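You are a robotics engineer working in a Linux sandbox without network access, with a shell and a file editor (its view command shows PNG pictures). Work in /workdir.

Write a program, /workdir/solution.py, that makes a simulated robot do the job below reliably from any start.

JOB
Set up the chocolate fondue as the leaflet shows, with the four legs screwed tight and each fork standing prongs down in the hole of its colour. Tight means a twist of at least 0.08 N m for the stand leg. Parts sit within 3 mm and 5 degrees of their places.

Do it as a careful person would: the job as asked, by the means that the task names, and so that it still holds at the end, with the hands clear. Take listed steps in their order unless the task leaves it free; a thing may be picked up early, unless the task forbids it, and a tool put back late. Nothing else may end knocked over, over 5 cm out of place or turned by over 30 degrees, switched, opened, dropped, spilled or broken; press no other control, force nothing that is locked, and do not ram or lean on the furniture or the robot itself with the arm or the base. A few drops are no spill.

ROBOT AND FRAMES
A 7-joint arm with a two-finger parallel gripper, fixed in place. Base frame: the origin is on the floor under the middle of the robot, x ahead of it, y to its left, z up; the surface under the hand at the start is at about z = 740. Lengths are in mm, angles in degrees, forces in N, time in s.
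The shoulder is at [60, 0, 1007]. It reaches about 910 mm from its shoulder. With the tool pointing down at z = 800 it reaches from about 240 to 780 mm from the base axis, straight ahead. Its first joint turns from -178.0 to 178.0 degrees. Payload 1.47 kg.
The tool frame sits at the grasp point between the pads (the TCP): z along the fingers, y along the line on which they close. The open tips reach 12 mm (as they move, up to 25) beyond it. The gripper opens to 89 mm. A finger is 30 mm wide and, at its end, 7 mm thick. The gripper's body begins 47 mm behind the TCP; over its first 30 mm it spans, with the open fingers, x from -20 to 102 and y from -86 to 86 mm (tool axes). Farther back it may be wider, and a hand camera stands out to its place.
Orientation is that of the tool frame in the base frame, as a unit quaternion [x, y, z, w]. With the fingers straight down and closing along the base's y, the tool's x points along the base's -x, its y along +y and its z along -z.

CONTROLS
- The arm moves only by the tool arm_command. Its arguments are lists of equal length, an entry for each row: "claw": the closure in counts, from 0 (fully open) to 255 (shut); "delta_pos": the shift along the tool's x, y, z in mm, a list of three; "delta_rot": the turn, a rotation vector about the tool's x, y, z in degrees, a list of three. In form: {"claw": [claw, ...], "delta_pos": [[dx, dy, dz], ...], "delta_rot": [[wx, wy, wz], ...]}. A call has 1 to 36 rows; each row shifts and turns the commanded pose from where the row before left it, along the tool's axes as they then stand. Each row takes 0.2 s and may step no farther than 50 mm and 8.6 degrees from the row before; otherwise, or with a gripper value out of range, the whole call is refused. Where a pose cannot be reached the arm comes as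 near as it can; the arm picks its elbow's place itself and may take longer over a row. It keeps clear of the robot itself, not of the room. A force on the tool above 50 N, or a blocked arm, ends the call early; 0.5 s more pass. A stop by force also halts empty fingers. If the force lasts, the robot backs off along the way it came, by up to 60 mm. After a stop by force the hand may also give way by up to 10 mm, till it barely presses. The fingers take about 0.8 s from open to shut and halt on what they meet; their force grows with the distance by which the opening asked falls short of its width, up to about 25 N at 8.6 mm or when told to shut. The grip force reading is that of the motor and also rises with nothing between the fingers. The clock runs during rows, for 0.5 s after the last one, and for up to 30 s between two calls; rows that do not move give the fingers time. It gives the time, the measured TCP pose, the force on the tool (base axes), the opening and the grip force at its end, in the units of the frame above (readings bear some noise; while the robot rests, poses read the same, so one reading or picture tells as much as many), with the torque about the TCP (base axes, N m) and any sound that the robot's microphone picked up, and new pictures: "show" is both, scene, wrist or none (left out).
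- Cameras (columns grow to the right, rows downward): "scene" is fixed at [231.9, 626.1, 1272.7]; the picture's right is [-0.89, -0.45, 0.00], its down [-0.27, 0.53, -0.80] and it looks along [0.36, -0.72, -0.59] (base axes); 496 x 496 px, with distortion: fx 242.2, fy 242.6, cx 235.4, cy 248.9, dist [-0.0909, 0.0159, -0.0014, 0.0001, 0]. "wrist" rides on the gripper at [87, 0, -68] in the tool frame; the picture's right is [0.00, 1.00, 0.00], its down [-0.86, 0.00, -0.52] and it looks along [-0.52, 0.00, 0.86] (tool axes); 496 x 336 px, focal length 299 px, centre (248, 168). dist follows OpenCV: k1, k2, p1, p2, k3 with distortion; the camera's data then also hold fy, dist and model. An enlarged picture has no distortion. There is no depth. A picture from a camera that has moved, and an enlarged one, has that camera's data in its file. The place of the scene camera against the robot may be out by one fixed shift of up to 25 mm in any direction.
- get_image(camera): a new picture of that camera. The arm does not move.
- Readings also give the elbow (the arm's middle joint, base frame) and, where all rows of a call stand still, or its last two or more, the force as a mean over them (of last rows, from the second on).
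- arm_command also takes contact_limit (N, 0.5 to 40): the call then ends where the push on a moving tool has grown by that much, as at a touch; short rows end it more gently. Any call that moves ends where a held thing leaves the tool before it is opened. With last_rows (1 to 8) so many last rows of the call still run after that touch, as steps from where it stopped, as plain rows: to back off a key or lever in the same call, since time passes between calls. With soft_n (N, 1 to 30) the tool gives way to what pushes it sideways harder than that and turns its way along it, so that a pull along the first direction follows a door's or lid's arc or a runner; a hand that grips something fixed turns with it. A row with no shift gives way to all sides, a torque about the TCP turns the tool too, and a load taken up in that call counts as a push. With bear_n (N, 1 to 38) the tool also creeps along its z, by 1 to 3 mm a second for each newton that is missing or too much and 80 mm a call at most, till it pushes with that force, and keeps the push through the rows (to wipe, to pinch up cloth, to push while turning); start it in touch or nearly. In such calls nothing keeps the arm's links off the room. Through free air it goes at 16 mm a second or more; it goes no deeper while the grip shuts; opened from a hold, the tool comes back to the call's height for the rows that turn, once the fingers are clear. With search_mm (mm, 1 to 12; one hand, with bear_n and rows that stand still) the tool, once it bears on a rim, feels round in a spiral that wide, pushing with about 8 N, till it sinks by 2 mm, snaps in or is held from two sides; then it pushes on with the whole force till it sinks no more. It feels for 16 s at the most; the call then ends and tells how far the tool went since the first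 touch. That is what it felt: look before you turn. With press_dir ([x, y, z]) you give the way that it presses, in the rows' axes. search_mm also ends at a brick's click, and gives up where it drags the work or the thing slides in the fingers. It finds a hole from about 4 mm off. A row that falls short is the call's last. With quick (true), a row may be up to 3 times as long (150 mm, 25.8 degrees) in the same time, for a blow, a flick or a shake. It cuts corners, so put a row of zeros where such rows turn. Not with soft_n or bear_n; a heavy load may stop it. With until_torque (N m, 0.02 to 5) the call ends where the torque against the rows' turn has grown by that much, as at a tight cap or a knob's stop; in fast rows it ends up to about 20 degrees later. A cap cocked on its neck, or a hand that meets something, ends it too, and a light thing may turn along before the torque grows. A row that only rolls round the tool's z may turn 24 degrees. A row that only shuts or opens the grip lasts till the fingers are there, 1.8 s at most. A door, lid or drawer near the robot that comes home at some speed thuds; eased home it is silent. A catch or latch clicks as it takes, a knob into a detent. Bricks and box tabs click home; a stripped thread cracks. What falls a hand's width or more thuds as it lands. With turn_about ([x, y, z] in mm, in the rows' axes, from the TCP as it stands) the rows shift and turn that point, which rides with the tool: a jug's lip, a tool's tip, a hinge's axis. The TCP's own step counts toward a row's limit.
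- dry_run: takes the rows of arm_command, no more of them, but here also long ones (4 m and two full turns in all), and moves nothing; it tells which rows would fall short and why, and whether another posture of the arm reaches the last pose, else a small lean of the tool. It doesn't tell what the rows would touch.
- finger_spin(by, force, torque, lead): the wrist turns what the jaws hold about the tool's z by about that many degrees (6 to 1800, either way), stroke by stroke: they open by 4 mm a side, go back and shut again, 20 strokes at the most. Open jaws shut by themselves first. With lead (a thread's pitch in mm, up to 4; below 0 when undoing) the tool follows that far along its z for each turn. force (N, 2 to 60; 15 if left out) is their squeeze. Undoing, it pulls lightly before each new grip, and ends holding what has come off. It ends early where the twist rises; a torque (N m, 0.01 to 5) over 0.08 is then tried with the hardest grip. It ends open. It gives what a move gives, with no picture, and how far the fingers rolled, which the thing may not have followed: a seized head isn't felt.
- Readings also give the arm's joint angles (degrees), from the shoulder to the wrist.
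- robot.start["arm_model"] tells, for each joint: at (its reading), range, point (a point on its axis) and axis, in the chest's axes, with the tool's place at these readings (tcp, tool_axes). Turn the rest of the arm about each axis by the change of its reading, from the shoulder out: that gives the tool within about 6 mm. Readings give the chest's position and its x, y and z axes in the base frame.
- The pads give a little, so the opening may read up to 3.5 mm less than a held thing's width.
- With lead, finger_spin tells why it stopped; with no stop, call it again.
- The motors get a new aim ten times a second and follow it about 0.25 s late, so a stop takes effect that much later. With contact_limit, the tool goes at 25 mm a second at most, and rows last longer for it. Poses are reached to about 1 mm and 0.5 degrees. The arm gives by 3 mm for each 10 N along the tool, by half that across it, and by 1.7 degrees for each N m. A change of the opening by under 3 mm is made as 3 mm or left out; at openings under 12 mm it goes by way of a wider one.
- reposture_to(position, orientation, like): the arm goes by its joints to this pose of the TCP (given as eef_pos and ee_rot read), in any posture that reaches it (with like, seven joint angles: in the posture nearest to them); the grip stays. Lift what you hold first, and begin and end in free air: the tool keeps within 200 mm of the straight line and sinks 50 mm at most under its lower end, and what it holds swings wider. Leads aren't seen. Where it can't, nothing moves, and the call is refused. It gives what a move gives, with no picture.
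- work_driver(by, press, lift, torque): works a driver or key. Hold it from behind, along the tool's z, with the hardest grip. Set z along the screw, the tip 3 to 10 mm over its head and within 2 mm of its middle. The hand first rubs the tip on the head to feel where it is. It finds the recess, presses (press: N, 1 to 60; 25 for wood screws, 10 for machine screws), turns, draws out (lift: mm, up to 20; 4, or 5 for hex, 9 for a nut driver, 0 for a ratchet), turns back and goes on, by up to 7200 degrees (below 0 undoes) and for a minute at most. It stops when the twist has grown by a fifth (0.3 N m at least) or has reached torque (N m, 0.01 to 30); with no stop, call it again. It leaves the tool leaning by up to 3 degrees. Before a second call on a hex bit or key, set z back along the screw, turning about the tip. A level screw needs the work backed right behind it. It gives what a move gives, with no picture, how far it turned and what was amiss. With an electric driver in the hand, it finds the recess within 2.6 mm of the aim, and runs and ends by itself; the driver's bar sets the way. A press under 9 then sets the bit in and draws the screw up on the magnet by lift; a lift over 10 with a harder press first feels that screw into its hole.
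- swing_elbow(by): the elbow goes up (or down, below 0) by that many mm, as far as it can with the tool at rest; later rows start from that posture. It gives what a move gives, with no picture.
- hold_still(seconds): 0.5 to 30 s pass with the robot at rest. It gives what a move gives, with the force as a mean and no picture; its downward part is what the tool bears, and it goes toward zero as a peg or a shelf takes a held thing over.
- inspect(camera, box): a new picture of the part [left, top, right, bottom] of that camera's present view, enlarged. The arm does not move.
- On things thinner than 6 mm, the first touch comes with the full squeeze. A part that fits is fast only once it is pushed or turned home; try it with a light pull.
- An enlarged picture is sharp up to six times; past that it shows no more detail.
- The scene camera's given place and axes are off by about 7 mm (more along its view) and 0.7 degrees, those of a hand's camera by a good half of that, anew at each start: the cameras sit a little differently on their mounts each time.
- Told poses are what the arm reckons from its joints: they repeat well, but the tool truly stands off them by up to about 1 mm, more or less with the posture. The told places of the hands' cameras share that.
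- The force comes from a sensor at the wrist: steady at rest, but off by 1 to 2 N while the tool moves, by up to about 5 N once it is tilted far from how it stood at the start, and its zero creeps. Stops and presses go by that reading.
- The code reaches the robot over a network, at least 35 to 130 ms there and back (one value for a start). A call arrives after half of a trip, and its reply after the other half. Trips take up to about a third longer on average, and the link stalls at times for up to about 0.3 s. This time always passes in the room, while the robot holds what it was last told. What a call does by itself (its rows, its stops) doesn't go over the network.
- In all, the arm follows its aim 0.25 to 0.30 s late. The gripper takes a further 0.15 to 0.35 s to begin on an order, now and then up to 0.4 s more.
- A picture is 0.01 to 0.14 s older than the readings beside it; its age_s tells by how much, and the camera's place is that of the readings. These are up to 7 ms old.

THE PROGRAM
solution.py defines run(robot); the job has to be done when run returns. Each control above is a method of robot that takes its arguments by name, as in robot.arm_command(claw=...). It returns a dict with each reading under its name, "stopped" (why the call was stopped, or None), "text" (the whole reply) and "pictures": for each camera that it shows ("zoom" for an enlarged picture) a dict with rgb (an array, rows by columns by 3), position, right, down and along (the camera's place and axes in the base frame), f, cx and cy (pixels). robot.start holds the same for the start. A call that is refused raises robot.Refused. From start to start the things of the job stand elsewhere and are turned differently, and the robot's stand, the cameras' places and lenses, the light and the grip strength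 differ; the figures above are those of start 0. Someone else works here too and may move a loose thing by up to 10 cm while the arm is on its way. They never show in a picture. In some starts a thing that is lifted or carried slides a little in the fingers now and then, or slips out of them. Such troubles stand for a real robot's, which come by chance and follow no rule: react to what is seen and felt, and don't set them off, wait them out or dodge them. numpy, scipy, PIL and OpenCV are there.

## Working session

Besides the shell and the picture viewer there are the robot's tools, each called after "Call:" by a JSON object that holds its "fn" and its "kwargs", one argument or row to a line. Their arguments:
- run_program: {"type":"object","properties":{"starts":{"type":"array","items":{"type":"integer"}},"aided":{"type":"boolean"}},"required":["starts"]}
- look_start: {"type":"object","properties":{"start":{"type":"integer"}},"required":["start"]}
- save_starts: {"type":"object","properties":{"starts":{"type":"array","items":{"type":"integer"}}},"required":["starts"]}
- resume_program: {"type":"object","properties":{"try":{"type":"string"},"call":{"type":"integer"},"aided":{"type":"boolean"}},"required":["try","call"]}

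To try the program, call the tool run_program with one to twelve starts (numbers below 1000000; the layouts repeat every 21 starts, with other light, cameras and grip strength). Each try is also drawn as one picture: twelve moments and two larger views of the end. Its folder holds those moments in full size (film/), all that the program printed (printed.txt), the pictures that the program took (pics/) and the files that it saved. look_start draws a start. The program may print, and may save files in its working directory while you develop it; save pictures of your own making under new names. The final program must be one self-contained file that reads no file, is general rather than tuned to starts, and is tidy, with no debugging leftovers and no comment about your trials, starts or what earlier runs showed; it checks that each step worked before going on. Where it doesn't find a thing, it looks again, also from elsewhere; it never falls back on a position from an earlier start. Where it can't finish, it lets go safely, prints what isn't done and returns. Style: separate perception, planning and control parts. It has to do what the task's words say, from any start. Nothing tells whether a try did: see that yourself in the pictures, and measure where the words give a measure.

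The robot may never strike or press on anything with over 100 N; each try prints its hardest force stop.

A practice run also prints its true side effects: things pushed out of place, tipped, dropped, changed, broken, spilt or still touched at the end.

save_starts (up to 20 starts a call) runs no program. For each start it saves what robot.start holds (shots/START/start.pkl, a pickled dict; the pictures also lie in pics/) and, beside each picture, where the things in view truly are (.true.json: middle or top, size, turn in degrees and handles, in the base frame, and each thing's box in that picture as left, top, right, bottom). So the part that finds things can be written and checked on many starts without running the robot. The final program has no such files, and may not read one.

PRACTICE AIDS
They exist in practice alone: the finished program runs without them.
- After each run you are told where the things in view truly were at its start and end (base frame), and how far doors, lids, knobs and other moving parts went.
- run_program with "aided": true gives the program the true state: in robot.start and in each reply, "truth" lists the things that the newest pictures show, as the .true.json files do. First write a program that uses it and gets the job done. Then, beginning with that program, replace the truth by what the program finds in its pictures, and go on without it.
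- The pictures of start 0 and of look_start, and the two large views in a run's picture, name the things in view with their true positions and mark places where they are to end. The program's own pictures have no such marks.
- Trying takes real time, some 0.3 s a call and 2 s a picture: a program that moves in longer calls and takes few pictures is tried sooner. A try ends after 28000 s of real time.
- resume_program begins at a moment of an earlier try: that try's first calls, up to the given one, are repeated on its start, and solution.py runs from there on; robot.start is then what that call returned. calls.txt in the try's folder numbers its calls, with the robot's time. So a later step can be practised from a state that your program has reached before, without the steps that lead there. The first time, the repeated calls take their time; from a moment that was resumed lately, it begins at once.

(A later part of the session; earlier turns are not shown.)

```bash
cd /workdir && cat src/45_eyes.py
```

```text
# ======================================================================================
# Control: looking
# ======================================================================================


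class Eyes:
    """Points the hand camera at things, and keeps the scene up to date with what it sees."""

    HIGH = 400.0        # the range of views from which the hand clears everything on the table

    def __init__(self, robot, arm, pilot):
        self.robot, self.arm, self.pilot = robot, arm, pilot
        self.mount, self.scene = None, None
        self.lens = self.take(robot.start["pictures"]["wrist"])

    def take(self, picture):
        return View(picture, self.mount, self.arm.tool, self.arm.opening)

    def view(self):
        self.arm.rest()
        return self.take(self.robot.get_image(camera="wrist")["pictures"]["wrist"])

    def zoom(self, points, margin=12.0):
        """An enlarged view of these points and this many mm round them."""
        self.arm.rest()
        points = apply(self.lens.tool @ inverse(self.arm.tool), points)
        size, uv = np.array(self.lens.rgb.shape[1::-1]), self.lens.project(points)
        margin = margin * self.lens.f / max(np.median(self.lens.depth(points)), 50)
        low, high = np.clip([uv.min(0) - margin, uv.max(0) + margin], 0, size)
        half = size / 2 * max(((high - low) / size).max(), 1 / 6)
        centre = np.clip((low + high) / 2, half, size - half)
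        box = np.r_[centre - half, centre + half].round().astype(int).tolist()
        return self.take(self.robot.inspect(camera="wrist", box=box)["pictures"]["zoom"])

    def obstacles(self):
        return self.scene.obstacles() if self.scene else np.zeros((0, 3))

    def go(self, tool):
        self.pilot.go(tool, self.obstacles())

    def go_above(self, point, range_, yaw=None, least_slant=0):
        self.go(overhead(point, range_, self.obstacles(), yaw, least_slant))
        self.arm.grip(FULL_OPENING)

    def view_from_above(self, point, yaw=None):
        self.go_above(point, self.HIGH, yaw)
        return self.view()

    def seek_board(self):
        for radius, bearing in itertools.product((570, 430), (0, 30, -30, 60, -60, 90, -90)):
            board = find_board(self.view_from_above(radius * direction(bearing) + [SHOULDER[0], 0, TABLE]))
            if board is not None:
                return board
        raise Trouble("the board was not found")

    def sweep(self, board, shift_by=(0, 0)):
        """Views that cover the table round the board."""
        spots = [(40, y) for y in (-370, -125, 125, 370)] + [(-190, y) for y in (370, 125, -125, -370)]
        return [self.view_from_above(apply(board, [x + shift_by[0], y + shift_by[1], 0])) for x, y in spots]

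    def start(self):
        """Finds the board, calibrates the camera on it and surveys the table."""
        board, wide, enlarged = self.seek_board(), [], []
        for yaw in (0, 80, -80):
            wide.append(self.view_from_above(board[:3, 3], heading(board[:3, 0]) + yaw))
            for holes in (HOLES[:3], HOLES[3:]) if yaw else ():
                enlarged.append(self.zoom(apply(board, np.c_[holes, [BLOCK_TOP] * 3]), 22))
        views = self.sweep(board)
        self.mount, board = calibrate(wide + views[1:3], BOARD_OUTLINE, np.eye(4), board, 12)
        for view in views + [self.lens]:
            view.mount(self.mount)
        self.scene = scene = Scene(board)
        for fixture in FIXTURES:
            scene.add_fixture(find_fixture(views, fixture, board), fixture.boxes)
        for yaw in (90, 0, -90):
            self.go(board @ shift(z=160) @ turn(Z, yaw) @ DOWN)
            enlarged.append(self.zoom(apply(board, np.c_[STUDS, [STUD_TOP] * 4]), 10))
        for _ in range(3):
            self.mount, scene.board = calibrate(wide + views + enlarged, BOARD_SIGNS, self.mount, scene.board, 6)
            for view in wide + views + enlarged + [self.lens]:
                view.mount(self.mount)
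            if score(wide, BOARD_SIGNS, scene.board) > 0.48:
                break
        scene.hole_colours = hole_colours(enlarged[:4], scene.board)
        self.take_stock(views)

    def take_stock(self, views):
        """Adds the parts that these views show resting on the table, and that are not known yet."""
        scene = self.scene
        for kind in KINDS:
            for view, part in itertools.product(views, scene.parts):
                view.cover(part.points)
            for sureness, part in find_parts(views, kind, scene)[:kind.count + 4]:
                if (scene.lacks(kind) and scene.has_room_for(part)
                        and (sureness > kind.sure or self.confirm(part, 0.2) and scene.has_room_for(part))):
                    scene.parts.append(part)
                    scene.note_rack()

    def close_up(self, kind, at, margin):
        return self.zoom(apply(at, kind.surface[::9]), margin)

    def held(self, kind, at, width):
        """The pose of a part that was gripped at this one, where it is this wide."""
        if kind is not FORK or width != HANDLE_WIDTH:
            return in_hand(self.close_up(kind, at, 18), kind, at)
        found = at
        for margin in (16, 7):
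            top, foot = (self.zoom(apply(found, np.outer(ends, Z)), margin) for ends in ((152, 170), (92, 108)))
            found = fork_in_hand(top, foot, at)
        return found

    def measure(self, part, limit, least=-1.0):
        """The pose of a part that rests within limit of where it is thought to be.

        None if its outline is not there, or if it has less than this likeness.
        """
        kind = part.kind
        view = self.close_up(kind, part.at, limit + (8 if upright(part.at) else 16))
        for other in self.scene.parts:
            if other is not part and kind.is_rod and not upright(part.at):
                view.cover(other.points)
        at, match = measured(view, kind, part.at, limit)
        return at if match > 0.3 and likeness([view], kind, at) > least else None

    def locate(self, part, limit, least=-1.0):
        """Corrects the part's pose by what is seen from here; False if it is not there."""
        at = self.measure(part, limit, least)
        if at is not None:
            part.at = at
        return at is not None

    def confirm(self, part, least=-1.0):
        """Whether a closer look shows the part; its pose is corrected by it."""
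        self.go_above(part.middle, self.HIGH - 40, least_slant=16 * (part.kind is LEG and upright(part.at)))
        return self.locate(part, 6, least)

    def review(self, part):
        """Makes sure that the loose parts between this one and the board are still where they were."""
        scene = self.scene
        view = self.view_from_above(0.8 * part.middle + 0.2 * scene.board[:3, 3])
        doubtful = [other for other in scene.parts
                    if not other.placed and showing([view], other.kind.outline, other.at, 0.9)
                    and likeness([view], other.kind, settle([view], other.kind, other.at, 3)) < other.kind.sure
                    and self.measure(other, 5) is None]
        gone = [other for other in doubtful if not self.confirm(other)]
        for other in gone:
            scene.parts.remove(other)
        for other in gone:
            self.find_again(other)
        if part in gone:
            raise Trouble(f"the {part.kind.name} was moved")

    def from_all_round(self, point, range_, take):
        """The views that `take` gives from different sides of a point."""
        views = []
        for tool in all_round(point, range_, self.obstacles()):
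            with suppress(Trouble):
                self.go(tool)
                self.arm.grip(FULL_OPENING)
                views.append(take())
        if not views:
            raise Trouble("a view is out of reach")
        return views

    def without_known(self, views, kind):
        """The views, with the known parts of this kind left out; forks are told apart by their colours."""
        for view, part in itertools.product(views, self.scene.parts):
            if part.kind is kind and kind is not FORK:
                view.cover(part.points)
        return views

    def examine(self, kind, at):
        """The likeness of a part that may lie near this pose in any way, and that part."""
        try:
            views = self.from_all_round(apply(at, kind.middle), self.HIGH - 30, lambda: self.close_up(kind, at, 18))
        except Trouble:
            return 0.0, None
        return identified(self.without_known(views, kind), kind, at, self.scene)

    def search(self, kind, near=None, colour=None):
        """Looks for a missing part, round this point and then all over the table; whether it was found."""
        scene, tried = self.scene, []
        colour = colour if kind is FORK else None
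        for offset in [None] * (near is not None) + [(0, 0), (100, 70), (-50, -70)]:
            aim, finds = None if offset else np.r_[near[:2], TABLE + 30], []
            views = self.sweep(scene.board, offset) if offset else self.from_all_round(aim, self.HIGH, self.view)
            for at in leads(self.without_known(views, kind), kind, scene, colour, aim):
                if not any(lie_alike(kind, at, other) for other in tried):
                    tried.append(at)
                    finds.append(self.examine(kind, at))
                    if finds[-1][0] > 0.5 or len(finds) == 4:
                        break
            for sureness, part in surest(finds):
                if sureness > 0.3 and (colour is None or has_tint(colour)(part.colour)):
                    scene.parts.append(part)
                    return True
        return False

    def find_again(self, lost):
        """Looks for a part that has gone from its pose. A fork may have been moved together with its rack."""
        if self.search(lost.kind, lost.middle, lost.colour):
            found = self.scene.parts[-1]
            if lost.in_rack and found.in_rack and distance(lost.at, found.at) > 10:
                self.scene.note_rack()

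    def find_sockets(self, ring):
        """Looks under the ring's rim to see how it is turned."""
        matches, lead = [], 0
        for tool in low_views(self.scene, ring):
            if len(matches) < 2 or lead < 0.6:
                with suppress(Trouble):
                    self.go(tool)
                    matches.append(socket_matches(self.close_up(RING, ring.at, 6), ring.at))
                    angle, lead = best_turn(sum(matches))
        if lead < 0.2:
            raise Trouble("the ring's sockets don't show")
        ring.at, ring.keyed = ring.at @ turn(Z, angle), True

    def follow_board(self, held=None):
        """Corrects the board's pose by a view from here, and the pot's if the lid is held; False if it is not there."""
        scene, view = self.scene, self.view()
        placed = [part for part in scene.parts if part.placed]
        for part in placed + [held] * bool(held):
            view.hide(part.points[::3])
        board = track_board(view, scene.board)
        if board is None:
            return False
        scene.move_board(board)
        for pot in (part for part in placed if part.kind is POT and held and held.kind is LID):
            view.mount(self.mount)
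            view.hide(held.points[::3])
            pot.at = under_lid(view, pot.at)
        return True

    def check_board(self):
        """Looks at the board from above, and finds it anew if it was moved."""
        self.go_above(self.scene.board[:3, 3], self.HIGH - 30)
        if not self.follow_board():
            board = self.seek_board()
            self.scene.move_board(fit([self.view()], BOARD_OUTLINE, board, [3, 3, 0, 0, 0, 1], reaches=(4, 3, 2)))
            self.go_above(self.scene.board[:3, 3], self.HIGH - 30)
            self.follow_board()

    def check_seat(self, part, place):
        """Whether a part that was just let go sits at this place on the board, seen from here and from above."""
        scene, kind = self.scene, part.kind
        local = inverse(scene.board) @ place
        views = [self.close_up(kind, place, 15)]
        self.check_board()
        place = scene.board @ local
        views.append(self.close_up(kind, place, 15))
        at, sureness = on_seat(views, kind, place)
        if sureness < 0.25:
            raise Missing(part)
        part.at = at
        return sits(kind, at, place)
```

```bash
cd /workdir && cat src/35_plan.py src/37_grasp.py
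```

```text
# ======================================================================================
# Planning: clearance and routes
# ======================================================================================

DOWN = turn(X, 180)     # the tool pointing down, its camera toward +x
CLEARANCE = 12.0        # kept by a travelling hand and its load
ROW_LENGTH, ROW_ANGLE = 30.0, 7.0       # how far it travels and turns in one row
LIFT_OFF = 18.0         # how far it goes straight up at least
LOOSE_TOP = 80.0        # the height of the tallest loose part
ALOFT = 1100.0          # a height at which the arm may change its posture freely
NO_LOAD = np.zeros((0, 2, 3))
ROBOT_BASE = revolve([(80, 0), (80, 350), (0, 350)], shift(*SHOULDER[:2], TABLE), 25)


def hand_boxes(opening):
    """The fingers as they are, and the rest of the hand with some room round it."""
    return np.concatenate([finger_boxes(opening), BODY_BOXES + [[-3], [3]]])


def load_boxes(kind, hold):
    """A held part as a few boxes in the tool frame."""
    points = apply(inverse(hold), kind.surface)
    pieces = np.array_split(points[np.argsort(points[:, np.argmax(np.ptp(points, axis=0))])], 5)
    return np.array([[piece.min(0) - 1, piece.max(0) + 1] for piece in pieces])


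def gap(points, tool, boxes, most=20.0):
    """How near boxes that ride with the tool come to these points; most if they are farther off."""
    def beyond(local, low, high):
        return np.maximum(low[:, None] - local, local - high[:, None])

    back, least = inverse(tool), most
    local = back[:3, :3] @ points.T + back[:3, 3:]
    local = local.compress(beyond(local, boxes[:, 0].min(0), boxes[:, 1].max(0)).max(0) < most, 1)
    for low, high in boxes if local.size else ():
        outside = beyond(local, low, high)
        outside = outside.compress(outside.max(0) < least, 1)
        if outside.size:
            least = min(least, (np.linalg.norm(np.maximum(outside, 0), axis=0) + np.minimum(outside.max(0), 0)).min())
    return least


def lowest(tool, boxes):
    """The height of the boxes' lowest corner above the table."""
    return apply(tool, corners(boxes).reshape(-1, 3))[:, 2].min() - TABLE


def arm_is_clear(points, joints):
    """Whether the forearm and the wrist keep away from the table and from these points."""
    tool, origins, _ = chain(joints)
    spine = [origins[3], origins[4], apply(tool, -HAND[2] * Z), apply(tool, -190 * Z)]
    balls = np.vstack([np.linspace(a, b, count) for a, b, count in zip(spine, spine[1:], (6, 3, 3))]
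                      + [apply(tool, [-260 * Z])])
    near = points[points[:, 2] > balls[:, 2].min() - 70]
    return balls[:, 2].min() > TABLE + 70 and not np.any(np.linalg.norm(near[:, None] - balls, axis=-1) < 68)


def backed(tool, length):
    return tool @ shift(z=-length)


class Sweep:
    """A way from one pose to another on an arc round the robot, on which the tool turns one way or the other."""

    def __init__(self, start, goal, way):
        quaternion = Rotation.from_matrix((goal @ inverse(start))[:3, :3]).as_quat()
        twist = wrap(2 * np.degrees(np.arctan2(quaternion[2], quaternion[3])))
        self.start, self.swing = start, rotation_vector(turn(Z, -twist) @ goal @ inverse(start))
        self.a, self.b = start[:3, 3] - SHOULDER, goal[:3, 3] - SHOULDER
        self.arc = wrap(heading(self.b) - heading(self.a))
        self.yaw = sorted((twist - 360, twist, twist + 360), key=lambda angle: abs(angle - self.arc))[way]
        self.angle = np.hypot(self.yaw, np.linalg.norm(self.swing))

    def positions(self, shares):
        a, b = self.a, self.b
        radius = np.interp(shares, [0, 1], [np.hypot(*a[:2]), np.hypot(*b[:2])])
        height = a[2] + shares * (b[2] - a[2])
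        return SHOULDER + radius[:, None] * direction(heading(a) + shares * self.arc) + np.outer(height, Z)

    def rotations(self, shares):
        swung = turn(unit(self.swing), shares * np.linalg.norm(self.swing))
        return (turn(Z, shares * self.yaw) @ swung @ self.start)[:, :3, :3]

    def durations(self, positions, shares):
        """How many rows it takes from each of these positions, with these shares of the turn made, to the next."""
        lengths = np.linalg.norm(np.diff(positions, axis=0), axis=1)
        return np.maximum(lengths / ROW_LENGTH, np.diff(shares) * self.angle / ROW_ANGLE)

    def rows(self):
        length = np.linalg.norm(self.b - self.a) * (1 + abs(self.arc) / 800)
        shares = np.linspace(0, 1, int(max(length / ROW_LENGTH, self.angle / ROW_ANGLE)) + 2)[1:]
        return list(pose(self.rotations(shares), self.positions(shares)))


def find_route(start, joints, goal, points, hand, load=NO_LOAD):
    """The lowest clear way (up, across, down) and the posture at its end; None if there is none.

    A load is carried low. An empty hand passes over whatever may stand loose on the table.
    """
    boxes, solid = np.concatenate([hand, load]), np.vstack([points, ROBOT_BASE])
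    floor = CLEARANCE if len(load) else LOOSE_TOP + CLEARANCE

    def is_free(tool):
        return lowest(tool, boxes) > floor and gap(solid, tool, boxes, CLEARANCE) >= CLEARANCE

    def way_up(tool, height):
        """Straight up, or slanting toward the robot where that is blocked or out of reach."""
        rise = max(height - tool[2, 3], 0)
        off = shift(z=min(rise, LIFT_OFF)) @ tool
        for slope in (0, 0.3, 0.7, 1.2):
            high = shift(*max(rise - LIFT_OFF, 0) * (Z - slope * direction(bearing_of(tool[:3, 3])))) @ off
            way = steps(off, high, 20, 7)
            if (is_free(high) and np.any(postures(high)[:, 3] > STRAIGHT_ELBOW + 14)
                    and all(gap(points, t, boxes if slope else hand, 2) > 0.5 for t in way)):
                return ([off] + way if rise else []) + [high]
        return None

    for height in min(start[2, 3], goal[2, 3]) + np.array([0, 20, 40, 70, 100, 140, 190, 250, 320]):
        up, down = way_up(start, height), way_up(goal, height)
        for across in (Sweep(up[-1], down[-1], way).rows() for way in (0, 1) if up and down):
            if all(map(is_free, across)):
                route = up + across + down[::-1] + [goal]
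                path = track(joints, route)
                if path and all(arm_is_clear(points[::7], q) for q in path[::-3]):
                    return route, path[-1]
    return None


class Terrain:
    """Maps of the table: how high a travelling thing has to stay, and how much open table there is round each spot."""

    CELL, CORNER, SHAPE = 5.0, np.array([-400.0, -1000.0]), (300, 400)

    def __init__(self, scene, points):
        points = np.vstack([points, ROBOT_BASE])
        top = np.full(self.SHAPE, TABLE, np.float32)
        np.maximum.at(top, self.cells(points), points[:, 2])
        self.height = cv2.dilate(top, cv2.getStructuringElement(cv2.MORPH_ELLIPSE, (7, 7))) + CLEARANCE
        spots = np.column_stack(grid(*map(np.arange, self.SHAPE), [0])) * self.CELL + np.r_[self.CORNER, TABLE]
        in_reach = np.abs(np.linalg.norm((spots - SHOULDER)[:, :2], axis=1) - 520) < 260
        is_open = (scene.is_open(spots, 0) & in_reach).reshape(self.SHAPE) & (top == TABLE)
        self.room = self.CELL * cv2.distanceTransform(is_open.astype(np.uint8), cv2.DIST_L2, 3)

    def cells(self, points):
        index = np.clip(((points[..., :2] - self.CORNER) / self.CELL + 0.5).astype(int), 0, np.subtract(self.SHAPE, 1))
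        return index[..., 0], index[..., 1]


def low_routes(terrain, start, goal, hand, load):
    """Ways from start to goal that hug the table; first those on which a fall of the load would do least harm.

    hand and load are points in the tool frame.
    """
    shares, found = np.linspace(0, 1, 48), []
    for way in (0, 1):
        sweep, options = Sweep(start, goal, way), []
        for first, last in ((0, 1), (0, 0.6), (0.4, 1)):
            turned = np.clip((shares - first) / (last - first), 0, 1)
            body = np.vstack([load, hand]) @ np.swapaxes(sweep.rotations(turned), 1, 2)
            for power, *bulge in zip(*grid((2, 5), span(240, 60), span(240, 60), [0])):
                path = sweep.positions(shares) * [1, 1, 0] + np.outer(1 - np.abs(2 * shares - 1) ** power, bulge)
                radii = np.linalg.norm((path - SHOULDER)[:, :2], axis=1)
                if radii.min() < min(270, *radii[[0, -1]]) or radii.max() > max(720, *radii[[0, -1]]):
                    continue
                cells = terrain.cells(body + path[:, None])
                needed = np.maximum((terrain.height[cells] - body[..., 2]).max(1), np.where(shares == 1, goal[2, 3], 0))
                needed[0] = max(needed[0], start[2, 3] + LIFT_OFF)
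                times = np.r_[0, np.cumsum(sweep.durations(path, turned))]
                path[:, 2] = np.max(needed - ROW_LENGTH * np.maximum(np.abs(times[:, None] - times) - 0.5, 0), axis=1)
                fall = path[:, 2] + body[:, :len(load), 2].mean(1) - TABLE
                crowding = np.clip(1 - terrain.room[cells][:, :len(load)] / (15 + 0.3 * fall[:, None]), 0, 1).mean(1)
                harm = 1 + fall / 50 + 4 * np.minimum(2 * crowding, 1)
                durations, climbs = sweep.durations(path, turned), path[[0, -1], 2] - [start[2, 3], goal[2, 3]]
                risk = harm[1:] @ durations + harm[[0, -1]] @ climbs / 20
                options.append((risk, sweep, path, turned, np.r_[0, np.cumsum(durations)]))
        found += sorted(options, key=lambda option: option[0])[:60]
    for _, sweep, path, turned, times in sorted(found, key=lambda option: option[0]):
        ticks = np.linspace(0, times[-1], int(times[-1]) + 2)
        positions = np.column_stack([np.interp(ticks, times, coordinate) for coordinate in path.T])
        yield list(pose(sweep.rotations(np.interp(ticks, times, turned)), positions))


def find_escape(start, joints, points, boxes):
    """A way in small steps to the free air over the table, and the posture there; None if there is none."""
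    solid = np.vstack([points, ROBOT_BASE])

    def remaining(tool):
        return max(ALOFT - tool[2, 3], 0) + max(abs(np.hypot(*(tool[:3, 3] - SHOULDER)[:2]) - 470) - 70, 0)

    def room_at(tool):
        return min(lowest(tool, boxes), gap(solid, tool, boxes, 2 * CLEARANCE))

    def moves(tool):
        inward = -direction(bearing_of(tool[:3, 3]))
        for way in (Z, inward, Z + inward, Z - inward, -tool[:3, 2], np.cross(Z, inward), np.cross(inward, Z)):
            yield shift(*20 * unit(way)) @ tool
        if angle_between(tool[:3, 2], -Z) > 7:
            yield tool @ turn(unit(np.cross(Z, -tool[2, :3])), 7)

    queue, seen, order = [(0, 0, [start], joints, room_at(start))], set(), itertools.count(1)
    while queue and len(seen) < 4000:
        _, _, way, joints, room = heapq.heappop(queue)
        if remaining(way[-1]) == 0:
            return way, joints
        for tool in moves(way[-1]):
            key = (*np.round(tool[:3, 3] / 10), *np.round(tool[:3, 2] * 10))
            more = room_at(tool)
            path = key not in seen and more >= min(room - 0.2, CLEARANCE) and track(joints, [tool])
            if path and arm_is_clear(points[::7], path[0]):
                seen.add(key)
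                rank = remaining(tool) + 0.5 * strain(path[0]) + 2 * len(way) - more
                heapq.heappush(queue, (rank, next(order), way + [tool], path[0], more))
    return None


def looking_at(point, range_, bearing, slant, roll=0.0):
    """The tool's pose for a camera that looks at point, toward the bearing and this far off plumb."""
    camera = turn(Z, bearing) @ turn(Y, -slant) @ turn(Z, roll) @ frame(-Z, -Y)
    return pose(position=point) @ camera @ shift(z=-range_) @ inverse(CAMERA_IN_TOOL)


def bearing_of(point):
    return heading(point - SHOULDER)


def overhead(point, range_, points, yaw=None, least_slant=0):
    """An easy pose, well clear of the points, from which the camera looks down at a point.

    The picture's top is toward yaw, or else away from the robot.
    """
    bearing = bearing_of(point)
    options = []
    for slant, farther in itertools.product((0, 8, -8, 16, -16, 24, -24, 32, -32, 42), (0, 50, 100)):
        tool = looking_at(point, range_ + farther, bearing, slant, 0 if yaw is None else wrap(yaw - bearing))
        joints = easiest_posture(tool)
        if joints is not None and abs(slant) >= least_slant and gap(points, tool, hand_boxes(FULL_OPENING), 25) >= 25:
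            options.append((strain(joints) + 2 * abs(slant) + max(0, 25 - joints[5]) + farther, slant, tool))
    if not options:
        raise Trouble("a view is out of reach")
    return min(options, key=lambda option: option[:2])[2]


def all_round(point, range_, points):
    """Up to four easy poses from which the camera looks at a point from different sides, the first from above."""
    def sight(tool):
        return tool[:3, :3] @ CAMERA_IN_TOOL[:3, 2]

    chosen = [overhead(point, range_, points)]
    for slant, offset in itertools.product((22, 36, 50), (90, -90, 0, 180, 45, -45)):
        tool = looking_at(point, range_, bearing_of(point) + offset, slant, -offset)
        if len(chosen) < 4 and all(angle_between(sight(tool), sight(other)) > 18 for other in chosen):
            joints = easiest_posture(tool)
            if joints is not None and strain(joints) < 110 and gap(points, tool, hand_boxes(FULL_OPENING), 25) >= 25:
                chosen.append(tool)
    return chosen


# ======================================================================================
# Planning: grasps and transfers
# ======================================================================================

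APPROACH = 70.0         # how far from a part the hand stops to look at it
ANY_SPIN = np.arange(0, 360, 15.0)
LEANS = (0, 8, -8, 16, -16, 25, -25, 35, -35)


@dataclass(eq=False)
class Grasp:
    hold: np.ndarray        # the tool's pose in the part's frame
    width: float            # of the part between the pads
    opening: float          # with which the fingers come
    cost: float
    skew: np.ndarray = field(default_factory=pose)      # how the closing fingers turn the part

    def entry(self, at):
        return at @ self.skew @ self.hold


def grasps_from_above(width, room, tip_height, bite, radius=0.0, leans=LEANS, cost=0.0):
    """Grasps on an upright part, across its middle or, with a radius, on its wall.

    The pads cover `bite` of it, and their lowest corner stays at tip_height.
    """
    for yaw, lean, flip in itertools.product(ANY_SPIN, leans, (0, 180) if radius else (0,)):
        sine, cosine = abs(np.sin(np.radians(lean))), np.cos(np.radians(lean))
        centre = turn(Z, yaw) @ shift(0, radius, tip_height + bite) @ turn(Z, flip) @ turn(Y, lean) @ DOWN
        beyond = (bite - 15 * sine) / cosine
        if beyond > 3:
            yield Grasp(backed(centre, tip_depth(width) - beyond), width, width + room, cost + 1.5 * abs(lean))


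def grasps_on_rod(part, width, ways, best_height, cost=0.0, room=12.0):
    """Grasps on a rod that lies, where it is this wide.

    Each way gives the height on the rod, how the tool leans along it, how it is rolled about it
    and how skew it comes to it.
    """
    axis = np.outer(span(40, 0.5), Z)
    wider = part.kind.surface[np.abs(part.kind.surface[:, 1]) > max(width / 2 + 0.5, 4)]

    def on_pads(tips, points):
        local = apply(inverse(tips), points)
        return points[(np.abs(local[:, 0]) < 15) & (local[:, 2] < 0)]

    for (height, lean, roll, skew), flip in itertools.product(ways, (0, 180)):
        below = min(apply(part.at, height * Z)[2] - part.floor - 1.6, 11)
        opening = width + room + 0.6 * abs(skew)
        turned = pose(about(2, roll) @ about(1, 90 + lean) @ about(2, flip))
        dip = 15 * abs(turned[0, 0]) + (opening / 2 + 7) * abs(turned[0, 1])
        tips = turned @ shift(z=(below - dip) / turned[0, 2])
        cover = tips[0, 3] / np.cos(np.radians(roll)) + 15 * abs(np.sin(np.radians(lean)))
        if cover > 2.5:
            tips = shift(z=height - on_pads(tips, axis)[:, 2].mean()) @ tips
            if not len(on_pads(tips, wider)):
                more = abs(roll) + 3 * abs(skew) + 10 * max(6 - cover, 0) + 0.5 * abs(height - best_height)
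                yield Grasp(backed(tips, tip_depth(width)), width, opening, cost + more,
                            shift(z=height) @ turn(X, skew) @ shift(z=-height))


def grasps_end_to_end(part, low, high, reach, cost):
    """Grasps on the ends of the piece of a rod between these heights, with the tips this far past its axis at most."""
    height = apply(part.at, np.outer([low - 7, high + 7], Z))[:, 2].min() - part.floor
    for roll, aside, flip in itertools.product(span(40, 5), span(10, 2), (0, 180)):
        tips = turn(Z, roll) @ frame(X, Y) @ shift(aside) @ turn(Z, flip)
        beyond = min((height - 1.6 - tips[0, 3] - 15 * abs(tips[0, 0])) / tips[0, 2], reach)
        if beyond >= min(reach, 0):
            hold = shift(z=(low + high) / 2) @ backed(tips, tip_depth(high - low) - beyond)
            yield Grasp(hold, high - low, min(high - low + 12, FULL_OPENING), cost + abs(roll) + abs(aside))


def odd_grasps(part):
    """Many more grasps on a leg or a fork that lies where the usual ones can't be made, as beside a wall."""
    if not part.kind.is_rod or upright(part.at):
        return []

    def ways(low, high, count, roll, skew):
        limits = np.array([60, roll, skew])
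        return np.random.default_rng(0).uniform([low, *-limits], [high, *limits], (count, 4))

    width, heights = (16, (20, 66)) if part.kind is LEG else (HANDLE_WIDTH, (106, 164))
    grasps = [*grasps_on_rod(part, width, ways(*heights, 8000, 18, 45), np.mean(heights)),
              *grasps_on_rod(part, width, ways(*heights, 2000, 40, 0), np.mean(heights), cost=30, room=6.0)]
    if part.kind is LEG:
        return [*grasps, *grasps_end_to_end(part, 0, 79.5, 6, cost=30)]
    return [*grasps, *grasps_on_rod(part, 4, ways(0, 86, 2000, 25, 0), 70, cost=30, room=9.0),
            *grasps_end_to_end(part, 100, 170, -1.2, cost=80)]


def grasps_for(part):
    kind, ways = part.kind, itertools.product
    leans = LEANS + (45, -45, 55, -55) * (not upright(part.at))
    if kind is FORK and upright(part.at):
        return [*grasps_from_above(HANDLE_WIDTH, 12, 140, 26)]
    if kind is FORK:
        # A fork is best held with the camera at the handle's end.
        return [replace(grasp, cost=grasp.cost + 40 * (grasp.hold[2, 0] < 0))
                for grasp in grasps_on_rod(part, HANDLE_WIDTH, ways([125], span(48, 6), span(30, 7.5), [0]), 125)]
    if kind is LEG and not upright(part.at):
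        return [*grasps_on_rod(part, 16, ways([55, 63, 34], span(50, 10), span(12, 6), [0]), 55),
                *grasps_on_rod(part, 16, ways([50, 62, 38], span(50, 10), span(8, 8), (-35, -20, 20, 35)), 50),
                *grasps_on_rod(part, 22.4, ways([5], span(56, 8), span(8, 8), [0]), 5, cost=90)]
    if kind is LEG:
        return [*grasps_from_above(16, 14, 47, 22, leans=(0, 15, -15, 30, -30, 45, -45))]
    if kind is HOLDER:
        return [*grasps_from_above(47, 14, 8, 7.6)]
    if kind is TEA_LIGHT:
        return [*grasps_from_above(38.4, 14, 11.5, 6.5)]
    if kind is RING:
        return [*grasps_from_above(27, 14, 3, 10.5, 54.5)]
    if kind is POT:
        return [*grasps_from_above(8, 16, 34, 28, 49.5, leans)]
    if kind is LID:
        return [*grasps_from_above(26, 16, 25, 16, leans=leans)]
    return [*grasps_from_above(55.4, 14, 15, 17, leans=leans), *grasps_from_above(8, 14, 15, 17, 23.7, leans, 15)]


def spun(at, spins=ANY_SPIN):
    """The poses that a part has when it is turned about its own axis."""
    return list(at @ turn(Z, np.asarray(spins, float)))


def free_spots(scene, part, count=3):
    """Roomy places on the table within easy reach, for putting a part down."""
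    points = scene.obstacles(without=part)[::5, :2]
    radius, bearing = grid(np.arange(340, 640, 20.0), bearing_of(scene.board[:3, 3]) + span(66, 3))
    spots = radius[:, None] * direction(bearing) + SHOULDER * [1, 1, 0]
    room = cKDTree(points).query(spots[:, :2])[0]
    way = np.linalg.norm(spots[:, :2] - part.middle[:2], axis=1)
    cost = 0.25 * np.abs(radius - 480) + 0.05 * way - np.minimum(room, 100)
    chosen = []
    for spot in spots[np.argsort(cost)]:
        on_mat = apply(inverse(scene.board), spot)[1] > MAT_END + 60
        if on_mat and scene.is_open(spot, 45) and all(np.linalg.norm(spot - other) > 70 for other in chosen):
            chosen.append(spot)
            if len(chosen) == count:
                break
    return chosen


def resting_places(scene, part, rest, headings=(0,)):
    """Poses in which the part rests on the table in this way, turned by these angles from the robot's bearing."""
    points = cKDTree(scene.obstacles(without=part))
    centred = shift(*-apply(rest, part.kind.middle)[:2]) @ rest
    places = [shift(*spot) @ turn(Z, bearing_of(spot) + angle) @ centred
              for spot in free_spots(scene, part, 5) for angle in headings]
    rooms = [points.query(apply(at, part.kind.surface[::7]), distance_upper_bound=40)[0].min() for at in places]
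    ends = [apply(at, np.outer(part.kind.box[:, 2], Z)) for at in places]
    return [at for at, room, both in zip(places, rooms, ends) if room > 15 and scene.is_open(both, 25).all()]


@dataclass
class Transfer:
    grasp: Grasp
    posture: np.ndarray     # of the arm as it comes to the part
    target: np.ndarray      # the part's pose at the end
    cost: float


class Planner:
    """Chooses how to take one part and how to put it down."""

    def __init__(self, scene, part):
        self.scene, self.part, self.points = scene, part, scene.obstacles(without=part)
        self.tree, self.stances, self.failed = cKDTree(self.points), {}, scene.failed_grasps

    def stance(self, tool, opening, rise):
        """The cost and posture of a tool that comes down by rise and leaves along its axis."""
        key = (*np.round(tool[:3].ravel(), 2), opening, rise)
        if key not in self.stances:
            self.stances[key] = self.rate(tool, opening, rise)
        return self.stances[key]

    def rate(self, tool, opening, rise):
        boxes = hand_boxes(opening)
        found = postures(tool) if lowest(tool, boxes) > 0.8 else []
        if not len(found):
            return np.inf, None
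        near = self.points[self.tree.query_ball_point(backed(tool, 90)[:3, 3], 220)]
        ways = ([backed(tool, length) for length in np.linspace(0, APPROACH, 4)]
                + [shift(z=height) @ tool for height in np.arange(rise, 0, -25)])
        room = 10.0
        for way in ways:
            room = gap(near, way, boxes, room)
            if room < 1.2 or lowest(way, boxes) < 0.8:
                return np.inf, None
        for joints in found[np.argsort(strain(found))][:60:6]:
            if arm_is_clear(self.points[::7], joints):
                wrist = chain(joints)[1][4] - SHOULDER
                stretch = max(np.linalg.norm(wrist + way[:3, 3] - tool[:3, 3]) for way in ways) - FULL_STRETCH
                return (strain(joints) + 0.6 * (10 - room) ** 2 + 2 * max(25 - lowest(tool, BODY_BOXES), 0)
                        + 2 * max(stretch + 20, 0)), joints
        return np.inf, None

    def picks(self, grasps):
        """(cost, grasp, posture) for the grasps that can be made, the best first."""
        own, found, best = self.part.points, [], np.inf
        for grasp in sorted(grasps, key=lambda g: g.cost):
            if grasp.cost > best + 60:
                break
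            tool = grasp.entry(self.part.at)
            cost, joints = self.stance(tool, grasp.opening, 0)
            if joints is not None and gap(own, tool, hand_boxes(grasp.opening), 3) > 2:
                cost += sum(40 for other in self.failed if is_near(tool, other, 15, 20))
                found.append((cost + grasp.cost, grasp, joints))
                best = min(best, found[-1][0])
        return sorted(found, key=lambda pick: pick[0])

    def placings(self, grasp, start, targets, rise):
        """(cost, target) for the targets at which a part that is held so can be put down."""
        for target in targets:
            tips = lowest(target @ grasp.hold, finger_boxes(grasp.width))
            target = shift(z=np.clip(1 - tips, 0, 8 * (not upright(target)))) @ target
            tool = target @ grasp.hold
            arc = turn(Z, bearing_of(tool[:3, 3]) - bearing_of(start[:3, 3]))
            cost = self.stance(tool, grasp.width + RELEASE, rise)[0]
            if cost < np.inf:
                cost += 0.15 * np.linalg.norm(rotation_vector(inverse(arc @ start) @ tool))
                yield cost + 60 * (self.part.kind is LEG and not upright(target)), target

    def strain_below(self, joints, tool, rise):
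        """The worst strain as the arm goes down by rise to this pose and then away; infinite if it can't."""
        down, away = steps(shift(z=rise + 0.1) @ tool, tool, 20, 7), steps(tool, backed(tool, APPROACH), 20, 7)
        path = track(joints, down + away)
        return strain(np.array(path)).max() if path and all(arm_is_clear(self.points[::7], q) for q in path) else np.inf

    def carry(self, grasp, start, joints, target, rise):
        """The route that brings the held part to `rise` above the target, and the worst strain from there on.

        None if there is no route, or if the arm can't go on down and away from its end.
        """
        tool = target @ grasp.hold
        route = find_route(start, joints, shift(z=rise) @ tool, self.points, hand_boxes(grasp.width),
                           load_boxes(self.part.kind, grasp.hold))
        worst = self.strain_below(route[1], tool, rise) if route else np.inf
        return (route[0], worst) if worst < np.inf else None

    def carry_low(self, grasp, start, joints, target, rise, limit):
        """A route to the same end that hugs the table; None if there is none within this limit of strain."""
        kind, hand, goal = self.part.kind, hand_boxes(grasp.width), shift(z=rise) @ target @ grasp.hold
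        hull = np.vstack([box_points(np.eye(4), *box, 22) for box in hand])
        load = apply(inverse(grasp.hold), kind.surface[::len(kind.surface) // 150])
        for across in low_routes(Terrain(self.scene, self.points), start, goal, hull, load):
            up, down = steps(start, across[0], 20, 7), steps(across[-1], goal, 20, 7)
            route = up + across + across[-1:] + down + [goal]
            path = track(joints, route)
            if (path and all(gap(self.points, tool, hand, 2) > 0.5 for tool in up + down)
                    and all(gap(self.points, tool, hand, 7) >= 7 for tool in across)
                    and all(arm_is_clear(self.points[::7], q) for q in path[::-2])
                    and self.strain_below(path[-1], target @ grasp.hold, rise) < limit):
                return route
        return None

    def transfer(self, grasps, targets, rise, limit=np.inf):
        """The best way to move the part to one of the targets; None if there is none within the limit of cost."""
        options, bound, best = [], limit, None
        for cost, grasp, joints in self.picks(grasps):
            if cost > bound or len(options) > 600:
                break
            for more, target in self.placings(grasp, grasp.entry(self.part.at), targets, rise):
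                options.append(Transfer(grasp, joints, target, cost + more))
                bound = min(bound, cost + more + 40)
        for plan in sorted(options, key=lambda option: option.cost)[:40]:
            if plan.cost >= (best.cost if best else limit):
                break
            start = plan.grasp.entry(self.part.at)
            reached = track(plan.posture, steps(start, backed(start, APPROACH), 20, 7))
            carried = reached and self.carry(plan.grasp, start, plan.posture, plan.target, rise)
            if carried:
                plan = replace(plan, posture=reached[-1], cost=plan.cost + 0.5 * max(carried[1] - 60, 0))
                best = plan if best is None or plan.cost < best.cost else best
        return best


def low_views(scene, part):
    """Poses of the tool from which the camera sees under a part's rim, from different sides, the easiest first."""
    planner, options = Planner(scene, part), []
    for offset, slant, roll in itertools.product(span(120, 20), (62, 55), (180, 0)):
        tool = looking_at(part.middle, 270, bearing_of(part.middle) + offset, slant, roll)
        cost = planner.stance(tool, FULL_OPENING, 0)[0]
        sight = np.linspace(part.middle, apply(tool, CAMERA_IN_TOOL[:3, 3]), 12)[3:]
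        if cost < np.inf and lowest(tool, hand_boxes(FULL_OPENING)) > 40:
            options.append((cost + 62 - slant + max(35 - planner.tree.query(sight)[0].min(), 0), offset, tool))
    chosen = []
    for _, offset, tool in sorted(options, key=lambda option: option[0]):
        if all(abs(offset - other) > 30 for other, _ in chosen):
            chosen.append((offset, tool))
    return [tool for _, tool in chosen]
```

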